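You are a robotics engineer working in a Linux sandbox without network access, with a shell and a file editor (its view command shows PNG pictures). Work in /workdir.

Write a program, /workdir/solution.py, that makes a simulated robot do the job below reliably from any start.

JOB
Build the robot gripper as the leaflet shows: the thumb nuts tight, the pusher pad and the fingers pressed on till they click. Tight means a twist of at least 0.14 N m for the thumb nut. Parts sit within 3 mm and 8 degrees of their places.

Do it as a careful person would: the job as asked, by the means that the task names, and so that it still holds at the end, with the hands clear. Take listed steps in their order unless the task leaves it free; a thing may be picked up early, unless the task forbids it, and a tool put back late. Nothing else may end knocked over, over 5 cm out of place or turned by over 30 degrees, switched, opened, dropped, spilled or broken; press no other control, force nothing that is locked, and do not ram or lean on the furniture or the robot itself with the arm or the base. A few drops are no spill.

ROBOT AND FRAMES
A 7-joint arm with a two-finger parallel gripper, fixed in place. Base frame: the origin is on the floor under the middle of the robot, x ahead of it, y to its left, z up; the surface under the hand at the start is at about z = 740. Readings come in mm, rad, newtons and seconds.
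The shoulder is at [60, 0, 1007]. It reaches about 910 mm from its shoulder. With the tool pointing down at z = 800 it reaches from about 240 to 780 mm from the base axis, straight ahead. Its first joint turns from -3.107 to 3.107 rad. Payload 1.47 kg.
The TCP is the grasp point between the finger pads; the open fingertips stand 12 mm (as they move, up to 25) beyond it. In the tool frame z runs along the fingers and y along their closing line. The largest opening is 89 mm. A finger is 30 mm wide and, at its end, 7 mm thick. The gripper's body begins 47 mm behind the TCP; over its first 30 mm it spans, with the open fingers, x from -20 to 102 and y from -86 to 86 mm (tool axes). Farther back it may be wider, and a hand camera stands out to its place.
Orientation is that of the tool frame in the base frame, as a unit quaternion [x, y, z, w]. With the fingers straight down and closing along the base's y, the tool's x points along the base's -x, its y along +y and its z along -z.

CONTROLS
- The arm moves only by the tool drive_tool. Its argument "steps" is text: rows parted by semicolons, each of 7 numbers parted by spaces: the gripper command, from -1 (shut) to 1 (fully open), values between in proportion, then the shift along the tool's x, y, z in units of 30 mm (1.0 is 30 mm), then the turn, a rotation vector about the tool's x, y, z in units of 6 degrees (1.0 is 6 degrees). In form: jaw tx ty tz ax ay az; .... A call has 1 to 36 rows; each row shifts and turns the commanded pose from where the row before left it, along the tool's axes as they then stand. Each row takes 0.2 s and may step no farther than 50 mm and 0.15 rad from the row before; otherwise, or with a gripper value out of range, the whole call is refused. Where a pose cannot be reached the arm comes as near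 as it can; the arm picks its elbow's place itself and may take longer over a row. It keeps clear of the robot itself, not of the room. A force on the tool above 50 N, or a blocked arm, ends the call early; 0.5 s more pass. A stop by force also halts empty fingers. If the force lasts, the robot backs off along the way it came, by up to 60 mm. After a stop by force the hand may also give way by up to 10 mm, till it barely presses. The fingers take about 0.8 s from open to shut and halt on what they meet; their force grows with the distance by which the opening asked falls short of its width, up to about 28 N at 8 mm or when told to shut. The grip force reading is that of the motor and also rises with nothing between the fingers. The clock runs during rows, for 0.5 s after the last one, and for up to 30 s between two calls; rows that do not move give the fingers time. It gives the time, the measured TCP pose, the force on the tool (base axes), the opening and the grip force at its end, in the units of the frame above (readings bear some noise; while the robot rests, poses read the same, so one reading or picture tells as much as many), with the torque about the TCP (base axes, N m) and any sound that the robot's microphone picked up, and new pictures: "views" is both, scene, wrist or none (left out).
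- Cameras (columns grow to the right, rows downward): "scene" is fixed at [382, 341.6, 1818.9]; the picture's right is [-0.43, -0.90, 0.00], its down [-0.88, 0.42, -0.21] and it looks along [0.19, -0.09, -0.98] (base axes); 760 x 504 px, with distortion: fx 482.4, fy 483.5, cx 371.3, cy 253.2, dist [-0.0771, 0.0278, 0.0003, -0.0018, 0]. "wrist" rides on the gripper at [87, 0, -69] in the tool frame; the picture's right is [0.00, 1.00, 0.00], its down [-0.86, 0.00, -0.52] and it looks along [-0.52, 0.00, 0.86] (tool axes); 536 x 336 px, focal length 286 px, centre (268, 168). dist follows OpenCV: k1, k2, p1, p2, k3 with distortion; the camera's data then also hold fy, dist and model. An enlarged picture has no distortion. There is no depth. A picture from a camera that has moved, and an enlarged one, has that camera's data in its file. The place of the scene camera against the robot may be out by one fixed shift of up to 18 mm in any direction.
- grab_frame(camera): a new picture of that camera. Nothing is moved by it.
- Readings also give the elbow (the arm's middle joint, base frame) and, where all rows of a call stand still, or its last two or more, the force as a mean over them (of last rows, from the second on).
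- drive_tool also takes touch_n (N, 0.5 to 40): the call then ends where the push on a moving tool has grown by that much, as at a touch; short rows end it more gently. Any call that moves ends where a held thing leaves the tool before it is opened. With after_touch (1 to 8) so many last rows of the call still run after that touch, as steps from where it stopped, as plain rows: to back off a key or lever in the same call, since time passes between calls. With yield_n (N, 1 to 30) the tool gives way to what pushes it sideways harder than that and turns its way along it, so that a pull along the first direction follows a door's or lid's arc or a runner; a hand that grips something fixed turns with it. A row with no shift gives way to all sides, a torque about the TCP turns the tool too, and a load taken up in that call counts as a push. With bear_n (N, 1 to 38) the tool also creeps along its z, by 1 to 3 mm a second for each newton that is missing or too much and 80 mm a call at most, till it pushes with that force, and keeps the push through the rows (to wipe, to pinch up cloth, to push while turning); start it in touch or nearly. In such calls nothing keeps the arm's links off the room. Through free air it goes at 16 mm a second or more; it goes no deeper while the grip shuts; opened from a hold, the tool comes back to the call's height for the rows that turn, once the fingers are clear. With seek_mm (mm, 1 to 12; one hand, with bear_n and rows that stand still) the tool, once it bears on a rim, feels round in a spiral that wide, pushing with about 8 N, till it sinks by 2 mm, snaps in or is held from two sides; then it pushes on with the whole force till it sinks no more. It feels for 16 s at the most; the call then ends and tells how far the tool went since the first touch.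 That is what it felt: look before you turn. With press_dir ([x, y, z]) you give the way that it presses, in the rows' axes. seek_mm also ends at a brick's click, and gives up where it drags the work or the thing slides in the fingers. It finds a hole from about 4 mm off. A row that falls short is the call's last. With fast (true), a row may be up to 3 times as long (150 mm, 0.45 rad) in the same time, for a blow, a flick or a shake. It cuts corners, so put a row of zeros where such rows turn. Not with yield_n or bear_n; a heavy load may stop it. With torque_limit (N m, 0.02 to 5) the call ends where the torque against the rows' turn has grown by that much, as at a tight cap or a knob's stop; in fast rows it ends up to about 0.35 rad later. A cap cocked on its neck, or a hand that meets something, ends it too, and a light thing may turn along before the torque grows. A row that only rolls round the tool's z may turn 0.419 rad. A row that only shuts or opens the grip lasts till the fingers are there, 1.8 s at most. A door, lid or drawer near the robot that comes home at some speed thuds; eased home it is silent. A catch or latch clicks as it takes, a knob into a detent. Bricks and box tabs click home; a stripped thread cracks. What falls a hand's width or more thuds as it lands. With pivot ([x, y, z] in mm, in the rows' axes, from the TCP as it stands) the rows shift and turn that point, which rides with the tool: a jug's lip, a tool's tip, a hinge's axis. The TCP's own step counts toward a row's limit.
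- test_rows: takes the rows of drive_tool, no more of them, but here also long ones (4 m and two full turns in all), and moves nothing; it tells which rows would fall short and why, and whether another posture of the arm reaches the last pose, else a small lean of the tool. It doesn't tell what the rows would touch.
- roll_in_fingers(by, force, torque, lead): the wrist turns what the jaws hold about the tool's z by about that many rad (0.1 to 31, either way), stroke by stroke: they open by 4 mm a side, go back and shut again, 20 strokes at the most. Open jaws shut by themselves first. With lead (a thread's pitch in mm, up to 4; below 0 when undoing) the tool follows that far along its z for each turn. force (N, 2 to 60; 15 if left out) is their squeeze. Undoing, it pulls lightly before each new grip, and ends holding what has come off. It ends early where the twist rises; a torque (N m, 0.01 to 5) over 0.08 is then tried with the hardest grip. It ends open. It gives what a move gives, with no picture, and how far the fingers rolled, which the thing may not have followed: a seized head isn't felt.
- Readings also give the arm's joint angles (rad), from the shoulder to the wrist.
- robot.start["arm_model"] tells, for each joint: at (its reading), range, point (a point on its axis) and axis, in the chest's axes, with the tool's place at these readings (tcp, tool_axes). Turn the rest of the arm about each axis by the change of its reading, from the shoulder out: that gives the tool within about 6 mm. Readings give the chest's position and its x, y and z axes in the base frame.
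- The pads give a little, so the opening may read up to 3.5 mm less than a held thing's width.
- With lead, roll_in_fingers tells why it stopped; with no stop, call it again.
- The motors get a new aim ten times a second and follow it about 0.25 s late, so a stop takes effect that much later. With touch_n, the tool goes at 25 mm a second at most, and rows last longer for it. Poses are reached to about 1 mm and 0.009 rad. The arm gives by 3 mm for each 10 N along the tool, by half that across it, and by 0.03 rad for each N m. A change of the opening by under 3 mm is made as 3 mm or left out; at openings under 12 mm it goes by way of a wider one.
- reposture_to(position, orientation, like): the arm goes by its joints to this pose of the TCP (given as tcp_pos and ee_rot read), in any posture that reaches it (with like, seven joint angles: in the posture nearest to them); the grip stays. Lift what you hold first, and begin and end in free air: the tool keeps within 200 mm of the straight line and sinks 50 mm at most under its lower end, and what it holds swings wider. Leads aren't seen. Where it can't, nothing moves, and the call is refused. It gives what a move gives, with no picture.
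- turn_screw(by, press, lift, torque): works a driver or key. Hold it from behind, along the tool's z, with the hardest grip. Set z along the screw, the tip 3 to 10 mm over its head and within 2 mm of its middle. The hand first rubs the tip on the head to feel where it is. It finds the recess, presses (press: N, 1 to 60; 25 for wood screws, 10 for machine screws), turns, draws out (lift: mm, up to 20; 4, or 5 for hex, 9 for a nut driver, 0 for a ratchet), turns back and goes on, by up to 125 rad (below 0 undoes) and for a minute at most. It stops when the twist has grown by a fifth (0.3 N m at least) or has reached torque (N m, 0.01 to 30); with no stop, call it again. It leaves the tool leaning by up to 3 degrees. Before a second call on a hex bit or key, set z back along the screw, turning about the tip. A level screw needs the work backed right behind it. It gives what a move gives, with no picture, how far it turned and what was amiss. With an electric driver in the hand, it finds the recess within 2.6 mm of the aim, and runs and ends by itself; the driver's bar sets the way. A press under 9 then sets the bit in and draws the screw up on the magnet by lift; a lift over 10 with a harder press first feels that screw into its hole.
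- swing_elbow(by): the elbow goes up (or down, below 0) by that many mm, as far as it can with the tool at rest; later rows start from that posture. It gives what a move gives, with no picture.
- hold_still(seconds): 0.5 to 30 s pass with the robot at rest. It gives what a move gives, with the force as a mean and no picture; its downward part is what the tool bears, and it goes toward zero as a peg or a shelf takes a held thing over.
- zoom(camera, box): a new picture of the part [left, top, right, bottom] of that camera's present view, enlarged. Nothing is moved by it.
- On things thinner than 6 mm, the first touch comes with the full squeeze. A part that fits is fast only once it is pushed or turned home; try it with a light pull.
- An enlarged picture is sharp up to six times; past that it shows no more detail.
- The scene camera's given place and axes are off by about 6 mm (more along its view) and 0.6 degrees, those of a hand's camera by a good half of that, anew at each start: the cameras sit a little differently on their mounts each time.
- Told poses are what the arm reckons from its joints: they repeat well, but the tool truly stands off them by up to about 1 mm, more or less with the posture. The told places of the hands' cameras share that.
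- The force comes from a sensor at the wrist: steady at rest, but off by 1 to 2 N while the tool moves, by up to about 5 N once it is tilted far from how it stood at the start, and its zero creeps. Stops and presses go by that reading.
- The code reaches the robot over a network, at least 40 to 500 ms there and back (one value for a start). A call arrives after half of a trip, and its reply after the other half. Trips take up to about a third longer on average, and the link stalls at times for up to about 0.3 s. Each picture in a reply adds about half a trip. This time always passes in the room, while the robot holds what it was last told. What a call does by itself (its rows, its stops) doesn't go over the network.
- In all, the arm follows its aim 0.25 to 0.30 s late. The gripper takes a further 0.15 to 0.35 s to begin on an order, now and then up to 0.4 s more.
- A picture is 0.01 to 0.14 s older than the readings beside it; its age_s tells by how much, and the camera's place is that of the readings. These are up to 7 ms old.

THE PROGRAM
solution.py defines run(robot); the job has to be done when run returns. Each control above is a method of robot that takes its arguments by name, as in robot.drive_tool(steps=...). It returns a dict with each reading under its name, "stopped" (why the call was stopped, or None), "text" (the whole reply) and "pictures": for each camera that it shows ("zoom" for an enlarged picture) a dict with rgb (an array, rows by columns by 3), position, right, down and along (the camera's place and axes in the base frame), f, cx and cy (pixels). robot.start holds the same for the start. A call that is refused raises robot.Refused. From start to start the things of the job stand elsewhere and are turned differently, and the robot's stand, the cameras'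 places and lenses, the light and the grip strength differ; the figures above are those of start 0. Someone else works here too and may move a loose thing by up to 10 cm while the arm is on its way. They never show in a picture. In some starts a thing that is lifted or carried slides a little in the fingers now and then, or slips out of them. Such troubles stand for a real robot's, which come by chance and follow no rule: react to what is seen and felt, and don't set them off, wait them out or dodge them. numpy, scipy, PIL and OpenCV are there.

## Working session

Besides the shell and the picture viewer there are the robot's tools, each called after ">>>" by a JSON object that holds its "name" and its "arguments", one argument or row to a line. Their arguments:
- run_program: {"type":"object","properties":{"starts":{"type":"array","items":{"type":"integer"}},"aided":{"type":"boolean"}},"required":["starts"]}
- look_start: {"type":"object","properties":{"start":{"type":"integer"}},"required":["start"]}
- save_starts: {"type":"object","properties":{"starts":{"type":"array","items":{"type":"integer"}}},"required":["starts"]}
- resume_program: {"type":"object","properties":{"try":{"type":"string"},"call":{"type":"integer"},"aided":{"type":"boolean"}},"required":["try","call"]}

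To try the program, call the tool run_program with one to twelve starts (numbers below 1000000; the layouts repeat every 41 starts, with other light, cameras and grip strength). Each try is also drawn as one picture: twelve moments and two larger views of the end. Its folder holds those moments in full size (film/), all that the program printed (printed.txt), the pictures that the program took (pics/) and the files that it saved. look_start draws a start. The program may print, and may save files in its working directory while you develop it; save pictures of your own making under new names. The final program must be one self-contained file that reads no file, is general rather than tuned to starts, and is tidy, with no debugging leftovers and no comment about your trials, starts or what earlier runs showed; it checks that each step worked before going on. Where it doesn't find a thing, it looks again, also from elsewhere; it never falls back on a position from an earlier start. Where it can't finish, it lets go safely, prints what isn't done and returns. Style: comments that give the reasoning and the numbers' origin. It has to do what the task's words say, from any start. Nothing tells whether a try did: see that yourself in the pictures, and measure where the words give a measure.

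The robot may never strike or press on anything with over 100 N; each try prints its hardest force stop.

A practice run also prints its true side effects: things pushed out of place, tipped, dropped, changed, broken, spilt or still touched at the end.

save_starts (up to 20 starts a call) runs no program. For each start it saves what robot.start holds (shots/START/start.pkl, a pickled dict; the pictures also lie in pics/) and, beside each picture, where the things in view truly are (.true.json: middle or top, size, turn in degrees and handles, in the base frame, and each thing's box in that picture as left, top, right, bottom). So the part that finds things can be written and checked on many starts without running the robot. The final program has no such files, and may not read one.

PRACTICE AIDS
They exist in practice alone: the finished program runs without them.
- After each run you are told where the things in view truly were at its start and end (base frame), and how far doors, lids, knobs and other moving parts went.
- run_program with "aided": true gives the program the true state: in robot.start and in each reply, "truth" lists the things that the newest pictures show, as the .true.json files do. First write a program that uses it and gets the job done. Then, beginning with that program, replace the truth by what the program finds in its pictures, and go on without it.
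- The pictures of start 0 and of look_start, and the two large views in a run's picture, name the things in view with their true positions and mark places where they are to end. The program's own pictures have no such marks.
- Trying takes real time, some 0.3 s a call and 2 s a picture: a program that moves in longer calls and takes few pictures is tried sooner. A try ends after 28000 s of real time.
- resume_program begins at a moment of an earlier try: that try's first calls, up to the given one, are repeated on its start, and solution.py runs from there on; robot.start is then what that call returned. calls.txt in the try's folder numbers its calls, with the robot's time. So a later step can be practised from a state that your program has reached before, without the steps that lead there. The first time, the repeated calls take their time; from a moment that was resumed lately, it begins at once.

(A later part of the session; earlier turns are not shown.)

>>> {"name": "run_program", "arguments": {
  "starts": [17,18,19,16,8,10,41,43,45,46]
}}

```text
start 17: the program ran to its end; ended at 1142 s after 354 calls; force stops 0; side effects: none; picture: runs/029_start17/film.png
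truly, at the start (base frame, mm): gripper body middle [500.0, 63.0, 780.0], turned -170.0 degrees; red spring middle [653.0, 310.0, 777.0], turned -76.0 degrees; piston middle [576.0, 290.0, 796.0], turned -76.0 degrees; base jaw middle [429.0, 439.0, 779.0], turned -76.0 degrees; grip sleeve middle [518.0, -170.0, 770.0], turned -116.0 degrees; base jaw middle [450.0, 356.0, 779.0], turned -76.0 degrees; grip sleeve middle [481.0, -247.0, 770.0], turned -116.0 degrees; base jaw middle [471.0, 274.0, 779.0], turned -76.0 degrees; grip sleeve middle [444.0, -323.0, 770.0], turned -116.0 degrees; gripper cover middle [570.0, 433.0, 770.0], turned -76.0 degrees; gripper finger middle [446.0, -135.0, 778.0], turned -116.0 degrees; thumb nut middle [590.0, -205.0, 767.0], turned -116.0 degrees; gripper finger middle [409.0, -212.0, 778.0], turned -116.0 degrees; thumb nut middle [553.0, -282.0, 767.0], turned -116.0 degrees; gripper finger middle [372.0, -288.0, 778.0], turned -116.0 degrees; thumb nut middle [516.0, -358.0, 767.0], turned -116.0 degrees
truly, at the end (base frame, mm): gripper body middle [500.0, 63.0, 780.0], turned -170.0 degrees; base jaw middle [466.0, 75.0, 807.0], turned 160.0 degrees; grip sleeve middle [506.0, 29.0, 844.0], turned -177.0 degrees; base jaw middle [527.0, 86.0, 807.0], turned 40.0 degrees; grip sleeve middle [526.0, 85.0, 844.0], turned -27.0 degrees; base jaw middle [506.0, 27.0, 807.0], turned -80.0 degrees; grip sleeve middle [468.0, 75.0, 844.0], turned -93.0 degrees; gripper cover middle [500.0, 63.0, 814.0], turned -170.0 degrees; gripper finger middle [507.0, 22.0, 837.0], turned -80.0 degrees; thumb nut middle [492.0, 107.0, 819.0], turned -25.0 degrees; gripper finger middle [531.0, 89.0, 837.0], turned 40.0 degrees; thumb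 nut middle [465.0, 34.0, 819.0], turned -68.0 degrees; gripper finger middle [461.0, 77.0, 837.0], turned 161.0 degrees; thumb nut middle [542.0, 47.0, 819.0], turned -108.0 degrees; pusher pad middle [500.0, 63.0, 837.0], turned 169.0 degrees; gripper parts board middle [538.0, 379.0, 755.0], turned -76.0 degrees
#353 The gripper is built.

start 18: the program crashed; ended at 1301 s after 389 calls; force stops 0; side effects: none; picture: runs/029_start18/film.png
truly, at the start (base frame, mm): gripper body middle [475.0, 21.0, 780.0], turned -5.0 degrees; red spring middle [616.0, 185.0, 777.0], turned -83.0 degrees; piston middle [536.0, 176.0, 796.0], turned -83.0 degrees; base jaw middle [411.0, 343.0, 779.0], turned -83.0 degrees; grip sleeve middle [497.0, -206.0, 770.0], turned -92.0 degrees; base jaw middle [421.0, 259.0, 779.0], turned -83.0 degrees; grip sleeve middle [494.0, -291.0, 770.0], turned -92.0 degrees; base jaw middle [431.0, 174.0, 779.0], turned -83.0 degrees; grip sleeve middle [491.0, -376.0, 770.0], turned -92.0 degrees; gripper cover middle [550.0, 319.0, 770.0], turned -83.0 degrees; gripper finger middle [417.0, -203.0, 778.0], turned -92.0 degrees; thumb nut middle [577.0, -208.0, 767.0], turned -92.0 degrees; gripper finger middle [414.0, -288.0, 778.0], turned -92.0 degrees; thumb nut middle [574.0, -293.0, 767.0], turned -92.0 degrees; gripper finger middle [411.0, -373.0, 778.0], turned -92.0 degrees; thumb nut middle [571.0, -378.0, 767.0], turned -92.0 degrees
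truly, at the end (base frame, mm): gripper body middle [475.0, 20.0, 780.0], turned -5.0 degrees; base jaw middle [442.0, 4.0, 807.0], turned -155.0 degrees; grip sleeve middle [497.0, -206.0, 770.0], turned -92.0 degrees; base jaw middle [478.0, 56.0, 807.0], turned 85.0 degrees; grip sleeve middle [494.0, -291.0, 770.0], turned -92.0 degrees; base jaw middle [504.0, 0.0, 807.0], turned -34.0 degrees; grip sleeve middle [491.0, -376.0, 770.0], turned -92.0 degrees; gripper cover middle [475.0, 20.0, 814.0], turned -125.0 degrees; gripper finger middle [416.0, -203.0, 778.0], turned -79.0 degrees; thumb nut middle [438.0, 45.0, 819.0], turned -129.0 degrees; gripper finger middle [414.0, -288.0, 778.0], turned -92.0 degrees; thumb nut middle [471.0, -25.0, 819.0], turned 176.0 degrees; gripper finger middle [411.0, -373.0, 778.0], turned -92.0 degrees; thumb nut middle [515.0, 39.0, 819.0], turned -70.0 degrees; pusher pad middle [475.0, 20.0, 837.0], turned -143.0 degrees; gripper fittings board middle [494.0, -291.0, 750.0], turned -92.0 degrees
#119 Setback: the jaw slipped out of the fingers.
#360 Setback: the finger slipped out of the fingers.
#361 Setback: the arm fell short of its goal.
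Traceback (most recent call last):
  File "solution.py", line 1478, in run
    SPY[0]=Spy(robot); _run(SPY[0]); LOG('END real',int(time.time()-T0))
                       ~~~~^^^^^^^^
  File "solution.py", line 1343, in run
    job.complete(step)
    ~~~~~~~~~~~~^^^^^^
  File "solution.py", line 1426, in complete
    _complete(job,s)
    ~~~~~~~~~^^^^^^^
  File "solution.py", line 1327, in complete
    self.attempt(step, again)
    ~~~~~~~~~~~~^^^^^^^^^^^^^
  File "solution.py", line 1436, in attempt
    return _attempt(job,s,again)
  File "solution.py", line 1314, in attempt
    seat = self.bring(step)
  File "solution.py", line 1235, in bring
    turn = self.fetch(step)
  File "solution.py", line 1094, in fetch
    for T in self.candidates(kind):
             ~~~~~~~~~~~~~~~^^^^^^
  File "solution.py", line 921, in candidates
    if kind.rests and not shift:
       ^^^^^^^^^^
ValueError: The truth value of an array with more than one element is ambiguous. Use a.any() or a.all()

start 19: the program ran to its end; ended at 1223 s after 370 calls; force stops 0; side effects: none; picture: runs/029_start19/film.png
truly, at the start (base frame, mm): gripper body middle [509.0, 92.0, 780.0], turned -2.0 degrees; red spring middle [685.0, 325.0, 777.0], turned -84.0 degrees; piston middle [605.0, 316.0, 796.0], turned -84.0 degrees; base jaw middle [482.0, 484.0, 779.0], turned -84.0 degrees; grip sleeve middle [508.0, -98.0, 770.0], turned -95.0 degrees; base jaw middle [491.0, 400.0, 779.0], turned -84.0 degrees; grip sleeve middle [501.0, -183.0, 770.0], turned -95.0 degrees; base jaw middle [500.0, 315.0, 779.0], turned -84.0 degrees; grip sleeve middle [494.0, -267.0, 770.0], turned -95.0 degrees; gripper cover middle [620.0, 459.0, 770.0], turned -84.0 degrees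; gripper finger middle [429.0, -91.0, 778.0], turned -95.0 degrees; thumb nut middle [588.0, -105.0, 767.0], turned -95.0 degrees; gripper finger middle [421.0, -176.0, 778.0], turned -95.0 degrees; thumb nut middle [581.0, -190.0, 767.0], turned -95.0 degrees; gripper finger middle [414.0, -260.0, 778.0], turned -95.0 degrees; thumb nut middle [573.0, -274.0, 767.0], turned -95.0 degrees
truly, at the end (base frame, mm): gripper body middle [509.0, 92.0, 780.0], turned -2.0 degrees; piston middle [509.0, 93.0, 802.0], turned -146.0 degrees; base jaw middle [479.0, 76.0, 807.0], turned -152.0 degrees; grip sleeve middle [538.0, 75.0, 844.0], turned -114.0 degrees; base jaw middle [511.0, 129.0, 807.0], turned 88.0 degrees; grip sleeve middle [511.0, 127.0, 844.0], turned 23.0 degrees; base jaw middle [540.0, 74.0, 807.0], turned -32.0 degrees; grip sleeve middle [481.0, 77.0, 844.0], turned -40.0 degrees; gripper cover middle [510.0, 93.0, 814.0], turned -122.0 degrees; gripper finger middle [544.0, 71.0, 837.0], turned -32.0 degrees; thumb nut middle [471.0, 116.0, 819.0], turned -144.0 degrees; gripper finger middle [511.0, 134.0, 837.0], turned 88.0 degrees; thumb nut middle [508.0, 48.0, 819.0], turned -6.0 degrees; gripper finger middle [474.0, 73.0, 837.0], turned -152.0 degrees; thumb nut middle [549.0, 114.0, 819.0], turned -65.0 degrees; pusher pad middle [509.0, 93.0, 837.0], turned -152.0 degrees
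#369 The gripper is built.

start 16: the program ran to its end; ended at 1098 s after 379 calls; force stops 0; side effects: none; picture: runs/029_start16/film.png
truly, at the start (base frame, mm): gripper body middle [596.0, 1.0, 780.0], turned 157.0 degrees; red spring middle [741.0, 214.0, 777.0], turned -80.0 degrees; piston middle [662.0, 199.0, 796.0], turned -80.0 degrees; base jaw middle [526.0, 358.0, 779.0], turned -80.0 degrees; grip sleeve middle [651.0, -213.0, 770.0], turned -99.0 degrees; base jaw middle [542.0, 274.0, 779.0], turned -80.0 degrees; grip sleeve middle [638.0, -297.0, 770.0], turned -99.0 degrees; base jaw middle [557.0, 190.0, 779.0], turned -80.0 degrees; grip sleeve middle [625.0, -381.0, 770.0], turned -99.0 degrees; gripper cover middle [666.0, 342.0, 770.0], turned -80.0 degrees; gripper finger middle [572.0, -201.0, 778.0], turned -99.0 degrees; thumb nut middle [730.0, -225.0, 767.0], turned -99.0 degrees; gripper finger middle [559.0, -285.0, 778.0], turned -99.0 degrees; thumb nut middle [717.0, -309.0, 767.0], turned -99.0 degrees; gripper finger middle [546.0, -369.0, 778.0], turned -99.0 degrees; thumb nut middle [704.0, -393.0, 767.0], turned -99.0 degrees
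truly, at the end (base frame, mm): gripper body middle [596.0, 1.0, 780.0], turned 157.0 degrees; base jaw middle [575.0, 29.0, 807.0], turned 127.0 degrees; grip sleeve middle [582.0, -30.0, 844.0], turned -12.0 degrees; base jaw middle [631.0, 5.0, 807.0], turned 7.0 degrees; grip sleeve middle [630.0, 4.0, 844.0], turned -60.0 degrees; base jaw middle [582.0, -32.0, 807.0], turned -113.0 degrees; grip sleeve middle [576.0, 28.0, 844.0], turned -119.0 degrees; gripper cover middle [596.0, 0.0, 814.0], turned -83.0 degrees; gripper finger middle [580.0, -37.0, 837.0], turned -113.0 degrees; thumb nut middle [614.0, 42.0, 819.0], turned -37.0 degrees; gripper finger middle [636.0, 5.0, 837.0], turned 7.0 degrees; thumb nut middle [551.0, -5.0, 819.0], turned -88.0 degrees; gripper finger middle [572.0, 33.0, 837.0], turned 126.0 degrees; thumb nut middle [623.0, -36.0, 819.0], turned -146.0 degrees; pusher pad middle [596.0, 0.0, 837.0], turned -37.0 degrees; gripper parts board middle [630.0, 290.0, 755.0], turned -80.0 degrees
#378 The gripper is built.

start 8: the program ran to its end; ended at 1184 s after 417 calls; force stops 0; side effects: none; picture: runs/029_start8/film.png
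truly, at the start (base frame, mm): gripper body middle [602.0, 82.0, 780.0], turned 78.0 degrees; red spring middle [743.0, 307.0, 777.0], turned -84.0 degrees; piston middle [664.0, 299.0, 796.0], turned -84.0 degrees; base jaw middle [541.0, 467.0, 779.0], turned -84.0 degrees; grip sleeve middle [556.0, -151.0, 770.0], turned -67.0 degrees; base jaw middle [549.0, 383.0, 779.0], turned -84.0 degrees; grip sleeve middle [588.0, -229.0, 770.0], turned -67.0 degrees; base jaw middle [558.0, 298.0, 779.0], turned -84.0 degrees; grip sleeve middle [621.0, -308.0, 770.0], turned -67.0 degrees; gripper cover middle [679.0, 441.0, 770.0], turned -84.0 degrees; gripper finger middle [482.0, -182.0, 778.0], turned -67.0 degrees; thumb nut middle [630.0, -120.0, 767.0], turned -67.0 degrees; gripper finger middle [514.0, -260.0, 778.0], turned -67.0 degrees; thumb nut middle [662.0, -199.0, 767.0], turned -67.0 degrees; gripper finger middle [547.0, -339.0, 778.0], turned -67.0 degrees; thumb nut middle [695.0, -277.0, 767.0], turned -67.0 degrees
truly, at the end (base frame, mm): gripper body middle [602.0, 83.0, 780.0], turned 77.0 degrees; base jaw middle [613.0, 48.0, 807.0], turned -73.0 degrees; grip sleeve middle [626.0, 108.0, 844.0], turned -4.0 degrees; base jaw middle [568.0, 90.0, 807.0], turned 168.0 degrees; grip sleeve middle [570.0, 90.0, 844.0], turned -56.0 degrees; base jaw middle [627.0, 109.0, 807.0], turned 47.0 degrees; grip sleeve middle [613.0, 50.0, 844.0], turned -111.0 degrees; gripper cover middle [602.0, 83.0, 814.0], turned -163.0 degrees; gripper finger middle [630.0, 113.0, 837.0], turned 47.0 degrees; thumb nut middle [572.0, 49.0, 819.0], turned -47.0 degrees; gripper finger middle [563.0, 92.0, 837.0], turned 167.0 degrees; thumb nut middle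 [646.0, 73.0, 819.0], turned -121.0 degrees; gripper finger middle [615.0, 43.0, 837.0], turned -73.0 degrees; thumb nut middle [589.0, 126.0, 819.0], turned -110.0 degrees; pusher pad middle [602.0, 83.0, 837.0], turned -69.0 degrees; robot gripper leaflet middle [928.0, 104.0, 873.0], turned -87.0 degrees
#210 Setback: the thumb nut slipped out of the fingers.
#416 The gripper is built.

start 10: the program crashed; ended at 132 s after 80 calls; force stops 0; side effects: none; picture: runs/029_start10/film.png
truly, at the start (base frame, mm): gripper body middle [551.0, 18.0, 780.0], turned 40.0 degrees; red spring middle [683.0, 228.0, 777.0], turned -93.0 degrees; piston middle [603.0, 232.0, 796.0], turned -93.0 degrees; base jaw middle [506.0, 417.0, 779.0], turned -93.0 degrees; grip sleeve middle [606.0, -244.0, 770.0], turned -122.0 degrees; base jaw middle [502.0, 332.0, 779.0], turned -93.0 degrees; grip sleeve middle [561.0, -317.0, 770.0], turned -122.0 degrees; base jaw middle [498.0, 247.0, 779.0], turned -93.0 degrees; grip sleeve middle [516.0, -389.0, 770.0], turned -122.0 degrees; gripper cover middle [639.0, 370.0, 770.0], turned -93.0 degrees; gripper finger middle [537.0, -202.0, 778.0], turned -122.0 degrees; thumb nut middle [674.0, -286.0, 767.0], turned -122.0 degrees; gripper finger middle [493.0, -274.0, 778.0], turned -122.0 degrees; thumb nut middle [629.0, -359.0, 767.0], turned -122.0 degrees; gripper finger middle [448.0, -347.0, 778.0], turned -122.0 degrees; thumb nut middle [584.0, -431.0, 767.0], turned -122.0 degrees
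truly, at the end (base frame, mm): gripper body middle [551.0, 18.0, 780.0], turned 40.0 degrees; red spring middle [551.0, 17.0, 781.0], turned -41.0 degrees; piston middle [637.0, 247.0, 796.0], turned -91.0 degrees; base jaw middle [506.0, 417.0, 779.0], turned -93.0 degrees; grip sleeve middle [606.0, -244.0, 770.0], turned -122.0 degrees; base jaw middle [502.0, 332.0, 779.0], turned -93.0 degrees; grip sleeve middle [561.0, -317.0, 770.0], turned -122.0 degrees; base jaw middle [498.0, 247.0, 779.0], turned -93.0 degrees; grip sleeve middle [516.0, -389.0, 770.0], turned -122.0 degrees; gripper cover middle [639.0, 370.0, 770.0], turned -93.0 degrees; gripper finger middle [537.0, -202.0, 778.0], turned -122.0 degrees; thumb nut middle [674.0, -286.0, 767.0], turned -122.0 degrees; gripper finger middle [493.0, -274.0, 778.0], turned -122.0 degrees; thumb nut middle [629.0, -359.0, 767.0], turned -122.0 degrees; gripper finger middle [448.0, -347.0, 778.0], turned -122.0 degrees; thumb nut middle [584.0, -431.0, 767.0], turned -122.0 degrees
#53 Setback: the fingers didn't get the piston.
Traceback (most recent call last):
  File "solution.py", line 1478, in run
    SPY[0]=Spy(robot); _run(SPY[0]); LOG('END real',int(time.time()-T0))
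                       ~~~~^^^^^^^^
  File "solution.py", line 1343, in run
    job.complete(step)
    ~~~~~~~~~~~~^^^^^^
  File "solution.py", line 1426, in complete
    _complete(job,s)
    ~~~~~~~~~^^^^^^^
  File "solution.py", line 1327, in complete
    self.attempt(step, again)
    ~~~~~~~~~~~~^^^^^^^^^^^^^
  File "solution.py", line 1436, in attempt
    return _attempt(job,s,again)
  File "solution.py", line 1314, in attempt
    seat = self.bring(step)
  File "solution.py", line 1235, in bring
    turn = self.fetch(step)
  File "solution.py", line 1094, in fetch
    for T in self.candidates(kind):
             ~~~~~~~~~~~~~~~^^^^^^
  File "solution.py", line 921, in candidates
    if kind.rests and not shift:
       ^^^^^^^^^^
ValueError: The truth value of an array with more than one element is ambiguous. Use a.any() or a.all()

start 41: the program crashed; ended at 1046 s after 334 calls; force stops 0; side effects: none; picture: runs/029_start41/film.png
truly, at the start (base frame, mm): gripper body middle [655.0, 87.0, 780.0], turned -36.0 degrees; red spring middle [754.0, 341.0, 777.0], turned -86.0 degrees; piston middle [674.0, 336.0, 796.0], turned -86.0 degrees; base jaw middle [558.0, 509.0, 779.0], turned -86.0 degrees; grip sleeve middle [635.0, -133.0, 770.0], turned -95.0 degrees; base jaw middle [563.0, 424.0, 779.0], turned -86.0 degrees; grip sleeve middle [628.0, -218.0, 770.0], turned -95.0 degrees; base jaw middle [569.0, 339.0, 779.0], turned -86.0 degrees; grip sleeve middle [621.0, -303.0, 770.0], turned -95.0 degrees; gripper cover middle [695.0, 478.0, 770.0], turned -86.0 degrees; gripper finger middle [555.0, -127.0, 778.0], turned -95.0 degrees; thumb nut middle [715.0, -140.0, 767.0], turned -95.0 degrees; gripper finger middle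 [548.0, -211.0, 778.0], turned -95.0 degrees; thumb nut middle [707.0, -225.0, 767.0], turned -95.0 degrees; gripper finger middle [541.0, -296.0, 778.0], turned -95.0 degrees; thumb nut middle [700.0, -309.0, 767.0], turned -95.0 degrees
truly, at the end (base frame, mm): gripper body middle [655.0, 86.0, 780.0], turned -36.0 degrees; base jaw middle [676.0, 116.0, 807.0], turned 54.0 degrees; grip sleeve middle [635.0, -133.0, 770.0], turned -95.0 degrees; base jaw middle [670.0, 54.0, 807.0], turned -66.0 degrees; grip sleeve middle [628.0, -218.0, 770.0], turned -95.0 degrees; base jaw middle [620.0, 90.0, 807.0], turned 174.0 degrees; grip sleeve middle [621.0, -303.0, 770.0], turned -95.0 degrees; gripper cover middle [655.0, 86.0, 814.0], turned -156.0 degrees; gripper finger middle [615.0, 91.0, 837.0], turned 173.0 degrees; thumb nut middle [700.0, 82.0, 819.0], turned -113.0 degrees; gripper finger middle [551.0, -204.0, 778.0], turned -92.0 degrees; thumb nut middle [637.0, 128.0, 819.0], turned -146.0 degrees; gripper finger middle [541.0, -296.0, 778.0], turned -95.0 degrees; thumb nut middle [629.0, 50.0, 819.0], turned -57.0 degrees; pusher pad middle [655.0, 86.0, 837.0], turned -132.0 degrees; gripper fittings board middle [628.0, -218.0, 750.0], turned -95.0 degrees
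#190 Setback: the fingers didn't get the thumb nut.
#306 Setback: the finger slipped out of the fingers.
Traceback (most recent call last):
  File "solution.py", line 1478, in run
    SPY[0]=Spy(robot); _run(SPY[0]); LOG('END real',int(time.time()-T0))
                       ~~~~^^^^^^^^
  File "solution.py", line 1343, in run
    job.complete(step)
    ~~~~~~~~~~~~^^^^^^
  File "solution.py", line 1426, in complete
    _complete(job,s)
    ~~~~~~~~~^^^^^^^
  File "solution.py", line 1327, in complete
    self.attempt(step, again)
    ~~~~~~~~~~~~^^^^^^^^^^^^^
  File "solution.py", line 1436, in attempt
    return _attempt(job,s,again)
  File "solution.py", line 1314, in attempt
    seat = self.bring(step)
  File "solution.py", line 1235, in bring
    turn = self.fetch(step)
  File "solution.py", line 1094, in fetch
    for T in self.candidates(kind):
             ~~~~~~~~~~~~~~~^^^^^^
  File "solution.py", line 921, in candidates
    if kind.rests and not shift:
       ^^^^^^^^^^
ValueError: The truth value of an array with more than one element is ambiguous. Use a.any() or a.all()

start 43: the program ran to its end; ended at 1094 s after 348 calls; force stops 0; side effects: none; picture: runs/029_start43/film.png
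truly, at the start (base frame, mm): gripper body middle [594.0, 172.0, 780.0], turned -177.0 degrees; red spring middle [648.0, 326.0, 777.0], turned -102.0 degrees; piston middle [569.0, 343.0, 796.0], turned -102.0 degrees; base jaw middle [503.0, 540.0, 779.0], turned -102.0 degrees; grip sleeve middle [502.0, -72.0, 770.0], turned -66.0 degrees; base jaw middle [486.0, 457.0, 779.0], turned -102.0 degrees; grip sleeve middle [537.0, -149.0, 770.0], turned -66.0 degrees; base jaw middle [468.0, 374.0, 779.0], turned -102.0 degrees; grip sleeve middle [573.0, -226.0, 770.0], turned -66.0 degrees; gripper cover middle [627.0, 474.0, 770.0], turned -102.0 degrees; gripper finger middle [429.0, -105.0, 778.0], turned -66.0 degrees; thumb nut middle [575.0, -39.0, 767.0], turned -66.0 degrees; gripper finger middle [465.0, -182.0, 778.0], turned -66.0 degrees; thumb nut middle [610.0, -116.0, 767.0], turned -66.0 degrees; gripper finger middle [500.0, -259.0, 778.0], turned -66.0 degrees; thumb nut middle [645.0, -193.0, 767.0], turned -66.0 degrees
truly, at the end (base frame, mm): gripper body middle [594.0, 172.0, 780.0], turned -177.0 degrees; base jaw middle [624.0, 191.0, 807.0], turned 32.0 degrees; grip sleeve middle [565.0, 187.0, 844.0], turned -84.0 degrees; base jaw middle [596.0, 136.0, 807.0], turned -87.0 degrees; grip sleeve middle [596.0, 137.0, 844.0], turned 45.0 degrees; base jaw middle [563.0, 188.0, 807.0], turned 152.0 degrees; grip sleeve middle [622.0, 190.0, 844.0], turned -9.0 degrees; gripper cover middle [594.0, 171.0, 814.0], turned -178.0 degrees; gripper finger middle [559.0, 190.0, 837.0], turned 153.0 degrees; thumb nut middle [634.0, 151.0, 819.0], turned -121.0 degrees; gripper finger middle [596.0, 130.0, 837.0], turned -87.0 degrees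; thumb nut middle [592.0, 217.0, 819.0], turned 10.0 degrees; gripper finger middle [628.0, 194.0, 837.0], turned 33.0 degrees; thumb nut middle [556.0, 147.0, 819.0], turned -41.0 degrees; pusher pad middle [594.0, 172.0, 837.0], turned -169.0 degrees; robot gripper leaflet middle [867.0, 172.0, 873.0], turned -87.0 degrees
#347 The gripper is built.

start 45: the program ran to its end; ended at 1225 s after 394 calls; force stops 0; side effects: none; picture: runs/029_start45/film.png
truly, at the start (base frame, mm): gripper body middle [555.0, 23.0, 780.0], turned -32.0 degrees; red spring middle [671.0, 233.0, 777.0], turned -84.0 degrees; piston middle [592.0, 225.0, 796.0], turned -84.0 degrees; base jaw middle [470.0, 394.0, 779.0], turned -84.0 degrees; grip sleeve middle [586.0, -225.0, 770.0], turned -103.0 degrees; base jaw middle [478.0, 310.0, 779.0], turned -84.0 degrees; grip sleeve middle [567.0, -308.0, 770.0], turned -103.0 degrees; base jaw middle [486.0, 225.0, 779.0], turned -84.0 degrees; grip sleeve middle [548.0, -390.0, 770.0], turned -103.0 degrees; gripper cover middle [608.0, 368.0, 770.0], turned -84.0 degrees; gripper finger middle [508.0, -207.0, 778.0], turned -103.0 degrees; thumb nut middle [664.0, -243.0, 767.0], turned -103.0 degrees; gripper finger middle [489.0, -290.0, 778.0], turned -103.0 degrees; thumb nut middle [645.0, -325.0, 767.0], turned -103.0 degrees; gripper finger middle [470.0, -373.0, 778.0], turned -103.0 degrees; thumb nut middle [626.0, -408.0, 767.0], turned -103.0 degrees
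truly, at the end (base frame, mm): gripper body middle [555.0, 23.0, 780.0], turned -32.0 degrees; base jaw middle [574.0, 54.0, 807.0], turned 58.0 degrees; grip sleeve middle [521.0, 25.0, 844.0], turned -80.0 degrees; base jaw middle [572.0, -8.0, 807.0], turned -62.0 degrees; grip sleeve middle [571.0, -7.0, 844.0], turned -132.0 degrees; base jaw middle [519.0, 25.0, 807.0], turned 178.0 degrees; grip sleeve middle [573.0, 53.0, 844.0], turned -5.0 degrees; gripper cover middle [555.0, 24.0, 814.0], turned -152.0 degrees; gripper finger middle [514.0, 25.0, 837.0], turned 179.0 degrees; thumb nut middle [600.0, 22.0, 819.0], turned -106.0 degrees; gripper finger middle [574.0, -13.0, 837.0], turned -62.0 degrees; thumb nut middle [534.0, 63.0, 819.0], turned -160.0 degrees; gripper finger middle [577.0, 59.0, 837.0], turned 59.0 degrees; thumb nut middle [531.0, -15.0, 819.0], turned -34.0 degrees; pusher pad middle [555.0, 23.0, 837.0], turned -105.0 degrees; robot gripper leaflet middle [860.0, -3.0, 873.0], turned -95.0 degrees
#37 Setback: the spring slipped out of the fingers.
#393 The gripper is built.

start 46: the program ran to its end; ended at 1106 s after 358 calls; force stops 0; side effects: none; picture: runs/029_start46/film.png
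truly, at the start (base frame, mm): gripper body middle [570.0, -70.0, 780.0], turned 88.0 degrees; red spring middle [723.0, 164.0, 777.0], turned -80.0 degrees; piston middle [645.0, 150.0, 796.0], turned -80.0 degrees; base jaw middle [510.0, 309.0, 779.0], turned -80.0 degrees; grip sleeve middle [584.0, -264.0, 770.0], turned -99.0 degrees; base jaw middle [525.0, 225.0, 779.0], turned -80.0 degrees; grip sleeve middle [571.0, -348.0, 770.0], turned -99.0 degrees; base jaw middle [540.0, 141.0, 779.0], turned -80.0 degrees; grip sleeve middle [558.0, -432.0, 770.0], turned -99.0 degrees; gripper cover middle [650.0, 293.0, 770.0], turned -80.0 degrees; gripper finger middle [505.0, -252.0, 778.0], turned -99.0 degrees; thumb nut middle [663.0, -277.0, 767.0], turned -99.0 degrees; gripper finger middle [492.0, -336.0, 778.0], turned -99.0 degrees; thumb nut middle [650.0, -361.0, 767.0], turned -99.0 degrees; gripper finger middle [479.0, -420.0, 778.0], turned -99.0 degrees; thumb nut middle [637.0, -445.0, 767.0], turned -99.0 degrees
truly, at the end (base frame, mm): gripper body middle [570.0, -71.0, 780.0], turned 87.0 degrees; base jaw middle [586.0, -103.0, 807.0], turned -63.0 degrees; grip sleeve middle [588.0, -42.0, 844.0], turned -10.0 degrees; base jaw middle [535.0, -69.0, 807.0], turned 177.0 degrees; grip sleeve middle [537.0, -69.0, 844.0], turned -69.0 degrees; base jaw middle [589.0, -40.0, 807.0], turned 57.0 degrees; grip sleeve middle [586.0, -101.0, 844.0], turned -122.0 degrees; gripper cover middle [570.0, -70.0, 814.0], turned -153.0 degrees; gripper finger middle [592.0, -36.0, 837.0], turned 57.0 degrees; thumb nut middle [545.0, -109.0, 819.0], turned -35.0 degrees; gripper finger middle [529.0, -69.0, 837.0], turned 177.0 degrees; thumb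 nut middle [615.0, -73.0, 819.0], turned -95.0 degrees; gripper finger middle [589.0, -107.0, 837.0], turned -63.0 degrees; thumb nut middle [549.0, -31.0, 819.0], turned -150.0 degrees; pusher pad middle [570.0, -70.0, 837.0], turned -43.0 degrees; gripper fittings board middle [571.0, -348.0, 750.0], turned -99.0 degrees
#357 The gripper is built.
```

```bash
cd /workdir && sed -i 's/if kind.rests and not shift:/if kind.fallen and not shift:/' src/d_job.py && grep -n -B7 -A8 "finger slipped" runs/029_start18/trace.txt | cut -c1-210; echo; grep -n -B6 -A1 "didn't get" runs/029_start41/trace.txt | cut -c1-170; echo; grep -h -E "^stray|STAND" runs/029_*/trace.txt | cut -c1-140; grep -h END runs/029_*/trace.txt | tr '\n' ' '; grep -il crack runs/029_*/trace.txt
```

```text
386-  #356 drive 12  t=1242 p=[ 414.9 -204.5  859. ] F=[-0.6  0.   0. ] w=24.5  
387-  v066 finger sup=0.93 at=[ 416.26 -202.98  760.26] yaw=-90.7 d=[-1.82  0.61  0.    0.    0.   -0.17] px/mm=4.3
388-  v067 finger sup=0.53 at=[ 416.29 -202.96  760.26] yaw=89.1 d=[ 1.85 -0.64  0.    0.    0.   -0.32] px/mm=4.3
389-  plan wrist=-61 lean=0 clutter=0.00
390-  #358 drive 11 {'touch_n': 5} t=1247 p=[ 415.6 -203.2  789. ] F=[-0.7 -0.3  0.4] w=24.5  
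391-  #359 drive 1  t=1249 p=[ 415.7 -203.3  789.2] F=[-0.6 -0.2  0.5] w=16.1  
392-  #360 drive 4  t=1251 p=[ 419.  -203.6  822.7] F=[0.2 0.1 3. ] w=0.0  
393:!!! Setback: the finger slipped out of the fingers.
394-=== retry at call 360
395-  #361 drive 18  t=1255 p=[505.5  -1.8 903.7] F=[-0.9 -0.2  0.1] w=59.5  
396-!!! Setback: the arm fell short of its goal.
397-=== retry at call 361
398-  #362 drive 5  t=1257 p=[508.4  -2.6 908.3] F=[-1.   0.1 -0.1] w=59.5  
399-  v068 body sup=0.54 at=[473.75  18.81 740.43] yaw=-33.2 d=[ 0.06 -0.81  0.17  0.    0.    0.1 ] px/mm=2.4
400-  v069 jaw sup=0.70 at=[503.31  -0.84 788.35] yaw=-33.2 d=[-0.4  -0.24 -0.08  0.    0.    0.05] px/mm=4.5
401-  v070 finger sup=0.06 at=[505.48  -4.28 818.84] yaw=-36.1 d=[-1.3  -1.69  0.49  0.    0.   -2.88] px/mm=5.3

210-  v044 thumb nut sup=0.82 at=[ 700.97 -309.45  759.81] yaw=-0.0 d=[-0.81 -0.79  0.    0.    0.    0.  ] px/mm=4.5
211-  plan wrist=0 lean=5 clutter=0.00
212-  #187 drive 10 {'touch_n': 5} t=654 p=[ 701.  -310.3  788.9] F=[-0.1 -0.2 -0.1] w=28.8  
213-  #188 drive 1  t=656 p=[ 701.7 -310.1  789.1] F=[ 0.  -0.5 -0.2] w=0.0  
214-  #189 drive 1  t=657 p=[ 701.7 -310.1  789.2] F=[-0.1 -0.4 -0.2] w=28.8  
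215-  #190 drive 4  t=658 p=[ 696.  -307.8  858.5] F=[ 0.  -0.3 -0.1] w=28.8  
216:!!! Setback: the fingers didn't get the thumb nut.
217-=== retry at call 190

stray jaw [410. 342.] U=0.79 2@-0 0.68 | 0@0 0.52 | 4@0 0.48
stray jaw [589. 315.] U=0.00 0@20 0.41 | 5@20 0.41 | 5@0 0.24
stray thumb nut [ 708. -225.] U=0.00 1@19 0.70 | 1@0 0.48 | 0@-0 0.34
stray spring [671. 233.] U=0.66 
stray spring [467. 397.] U=0.13 0@1 0.76 | 0@21 0.73
stray spring [902.   6.] U=0.00 0@1 0.82 | 0@21 0.82
stray spring [ 891. -106.] U=0.00 
stray thumb nut [ 695. -278.] U=0.00 
stray thumb nut [ 654. -118.] U=0.90 1@22 0.71 | 1@3 0.42 | 0@2 0.32
END real 2297 END real 2276 END real 2399 END real 2262 END real 2352 END real 2293 END real 2378 
```

```bash
cd /workdir && awk '/spring slipped/{f=1} f{print; n++} n>62{exit}' runs/029_start45/trace.txt | grep -v -E "drive (5|6|7|8|9|1[0-9])  t" | cut -c1-150; echo; awk '/stray thumb nut \[ 708/{f=1} f{print; n++} n>14{exit}' runs/029_start41/trace.txt | cut -c1-150;  awk '/stray jaw \[410/{f=1} f{print; n++} n>10{exit}' runs/029_start18/trace.txt | cut -c1-150
```

```text
!!! Setback: the spring slipped out of the fingers.
=== retry at call 37
  v006 body sup=0.82 at=[554.39  23.45 740.59] yaw=178.4 d=[-0.11  0.27 -0.36  0.    0.    0.01] px/mm=2.2
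  v007 spring sup=0.11 at=[557.37  25.29 763.88] yaw=178.4 d=[-2.92 -1.92 -0.71  0.    0.   -0.  ] px/mm=7.1
  #42 repos   t=82 p=[ 416.7  129.9 1065.7] F=[-0.1  0.1  0.3] w=59.7  
stray spring [671. 233.] U=0.66 
stray spring [467. 397.] U=0.13 0@1 0.76 | 0@21 0.73
  v008 fallen spring sup=0.76 at=[466.75 394.7  740.81] yaw=95.8 d=[ 0.  0.  0. -0.  0.  0.] px/mm=3.4
stray spring [902.   6.] U=0.00 0@1 0.82 | 0@21 0.82
  v009 fallen spring sup=0.82 at=[910.52 -19.78 740.95] yaw=85.9 d=[ 0. -0. -0. -0.  0. -0.] px/mm=3.0
stray spring [ 891. -106.] U=0.00 
  v010 spring sup=0.66 at=[670.18 233.83 760.95] yaw=-0.0 d=[ 0.3 -0.5  0.   0.   0.   0. ] px/mm=3.8
  plan wrist=0 lean=0 clutter=0.00
  #75 drive 10 {'touch_n': 5} t=147 p=[671.  233.8 809. ] F=[ 0.   0.  -0.1] w=29.6  
  #76 drive 1  t=148 p=[671.  233.8 809.2] F=[-0.1  0.1 -0.1] w=19.2  
  v011 spring sup=0.57 at=[553.55  24.   845.71] yaw=178.2 d=[-0.03 -0.13 -0.26  0.    0.06  0.  ] px/mm=5.6
  held moved [ 0.03 -0.13  0.26] [-0.    0.06 -0.  ]
  v012 body sup=0.87 at=[554.54  23.37 740.9 ] yaw=178.3 d=[-0.15  0.07 -0.06  0.    0.   -0.06] px/mm=2.1
  #81 drive 3  t=156 p=[555.7  24.  895.2] F=[ 0.   0.  -0.6] w=19.2  
  #82 drive 4  t=157 p=[555.   23.4 856.7] F=[-0.2  0.  -0.4] w=19.2  
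  #83 drive 15 {'touch_n': 6} t=161 p=[554.9  23.3 829.4] F=[-0.1  0.1 -0.4] w=19.2  
  #84 drive 3  t=163 p=[554.8  23.3 828.5] F=[-0.1  0.  -0.4] w=19.2  
  #85 drive 1  t=164 p=[555.   23.2 828.8] F=[0.3 0.  0.5] w=29.6  
  #87 drive 3  t=167 p=[555.5  23.2 867.8] F=[-0.1  0.  -0.4] w=59.7  
  v013 spring sup=0.68 at=[553.74  23.39 764.68] yaw=178.3 d=[ 0.8   0.01 -0.22  0.    0.   -0.  ] px/mm=7.0
=== step 1 piston at call 88 real 222
  v014 piston sup=0.71 at=[591.16 225.76 760.95] yaw=-0.0 d=[-0.21 -0.46  0.    0.    0.    0.  ] px/mm=2.4
  plan wrist=0 lean=0 clutter=0.09
  #91 drive 10 {'touch_n': 5} t=177 p=[591.2 226.1 833.1] F=[ 0.   0.  -0.3] w=24.5  
  #92 drive 1  t=179 p=[591.4 226.  833.3] F=[ 0.7 -0.2  0.2] w=16.0  
  #93 drive 4  t=180 p=[591.2 225.3 862.4] F=[-0.1 -0.1 -3.2] w=16.0  
  v015 piston sup=0.66 at=[552.74  23.87 846.85] yaw=178.3 d=[-0.17 -0.33 -0.05  0.    0.14 -0.  ] px/mm=2.8
  held moved [ 0.17 -0.33  0.06] [-0.    0.14 -0.  ]
  v016 body sup=0.90 at=[554.29  23.58 741.08] yaw=178.3 d=[ 0.25 -0.19  0.12  0.    0.   -0.01] px/mm=2.1
  #97 drive 3  t=186 p=[554.4  23.6 919.5] F=[-0.2  0.  -3.1] w=16.0  
  #98 drive 4  t=188 p=[554.6  22.6 880.6] F=[-0.2  0.1 -2.9] w=16.0  
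  #99 drive 24 {'touch_n': 6} t=193 p=[555.3  23.2 839.3] F=[-1.5  0.1  1.9] w=16.0  
  #100 drive 3  t=194 p=[555.1  23.  840.1] F=[-0.2  0.  -3.1] w=16.0  
  #101 drive 1  t=196 p=[555.2  23.  840.3] F=[-0.1  0.  -0.1] w=25.2  

stray thumb nut [ 708. -225.] U=0.00 1@19 0.70 | 1@0 0.48 | 0@-0 0.34
  v048 fallen thumb nut sup=0.70 at=[ 729.71 -217.84  759.26] yaw=0.0 d=[ 0. -0.  0.  0.  0. -0.] px/mm=4.4
  #221 repos   t=702 p=[ 729.  -218.1  960.5] F=[-0.2 -0.3  0.2] w=88.9  
  #222 drive 7  t=705 p=[ 705.2 -217.4  855.3] F=[-0.5 -0.2  0. ] w=28.8  
  v049 fallen thumb nut sup=0.36 at=[ 732.42 -218.55  759.81] yaw=-180.0 d=[-2.71  0.71  0.    0.    0.   -0.  ] px/mm=4.3
  #224 drive 29  t=712 p=[ 727.7 -216.9  859. ] F=[-0.1  0.   0. ] w=28.8  
  v050 thumb nut sup=0.77 at=[ 728.53 -218.45  759.81] yaw=-0.0 d=[ 1.02 -1.63  0.    0.    0.    0.  ] px/mm=4.5
  plan wrist=0 lean=0 clutter=0.00
  #226 drive 11 {'touch_n': 5} t=716 p=[ 728.7 -218.9  788.4] F=[ 0.4 -0.4 -0.3] w=28.8  
  #227 drive 1  t=718 p=[ 728.7 -218.9  788.4] F=[ 0.3 -0.3 -0.3] w=20.0  
  #228 drive 5  t=720 p=[ 728.  -218.3  819.7] F=[ 0.1 -0.8 -0.3] w=20.0  
  #229 drive 16  t=723 p=[630.   50.9 891. ] F=[ 0.1 -0.5 -0.1] w=20.0  
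  v051 thumb nut sup=0.87 at=[630.24  50.1  862.49] yaw=52.9 d=[-0.02 -0.07  0.18 -0.   -0.01 -0.  ] px/mm=7.9
  held moved [-0.02  0.07 -0.18] [-0.    0.01  0.  ]
  v052 body sup=0.65 at=[656.63  86.34 739.6 ] yaw=173.0 d=[-0.15  0.11 -0.21  0.    0.    0.03] px/mm=1.8
stray jaw [410. 342.] U=0.79 2@-0 0.68 | 0@0 0.52 | 4@0 0.48
  v027 fallen jaw sup=0.68 at=[409.83 333.89 739.96] yaw=-85.2 d=[ 0.  0.  0. -0. -0. -0.] px/mm=3.3
  #149 drive 7  t=339 p=[ 538.9  285.6 1064.7] F=[-0.1  0.   0.1] w=88.9  
stray jaw [589. 315.] U=0.00 0@20 0.41 | 5@20 0.41 | 5@0 0.24
  v028 fallen jaw sup=0.41 at=[581.76 315.83 760.44] yaw=97.1 d=[-0.  0. -0.  0. -0.  0.] px/mm=3.3
  #151 drive 16  t=375 p=[410.5 332.  872.7] F=[-0.2 -0.3  0.3] w=22.8  
  v029 jaw sup=0.83 at=[407.71 338.87 760.26] yaw=-84.7 d=[-2.54 -2.04  0.    0.    0.    0.65] px/mm=3.7
  v030 jaw sup=0.69 at=[408.65 328.89 760.26] yaw=95.4 d=[2.52 1.92 0.   0.   0.   0.67] px/mm=3.6
  plan wrist=52 lean=0 clutter=0.00
  #153 drive 10 {'touch_n': 5} t=380 p=[408.6 333.9 803.4] F=[-0.1 -0.2  0.1] w=22.8  
  #154 drive 1  t=381 p=[408.7 333.9 803.6] F=[ 0.1 -0.1  0.2] w=14.0  
```

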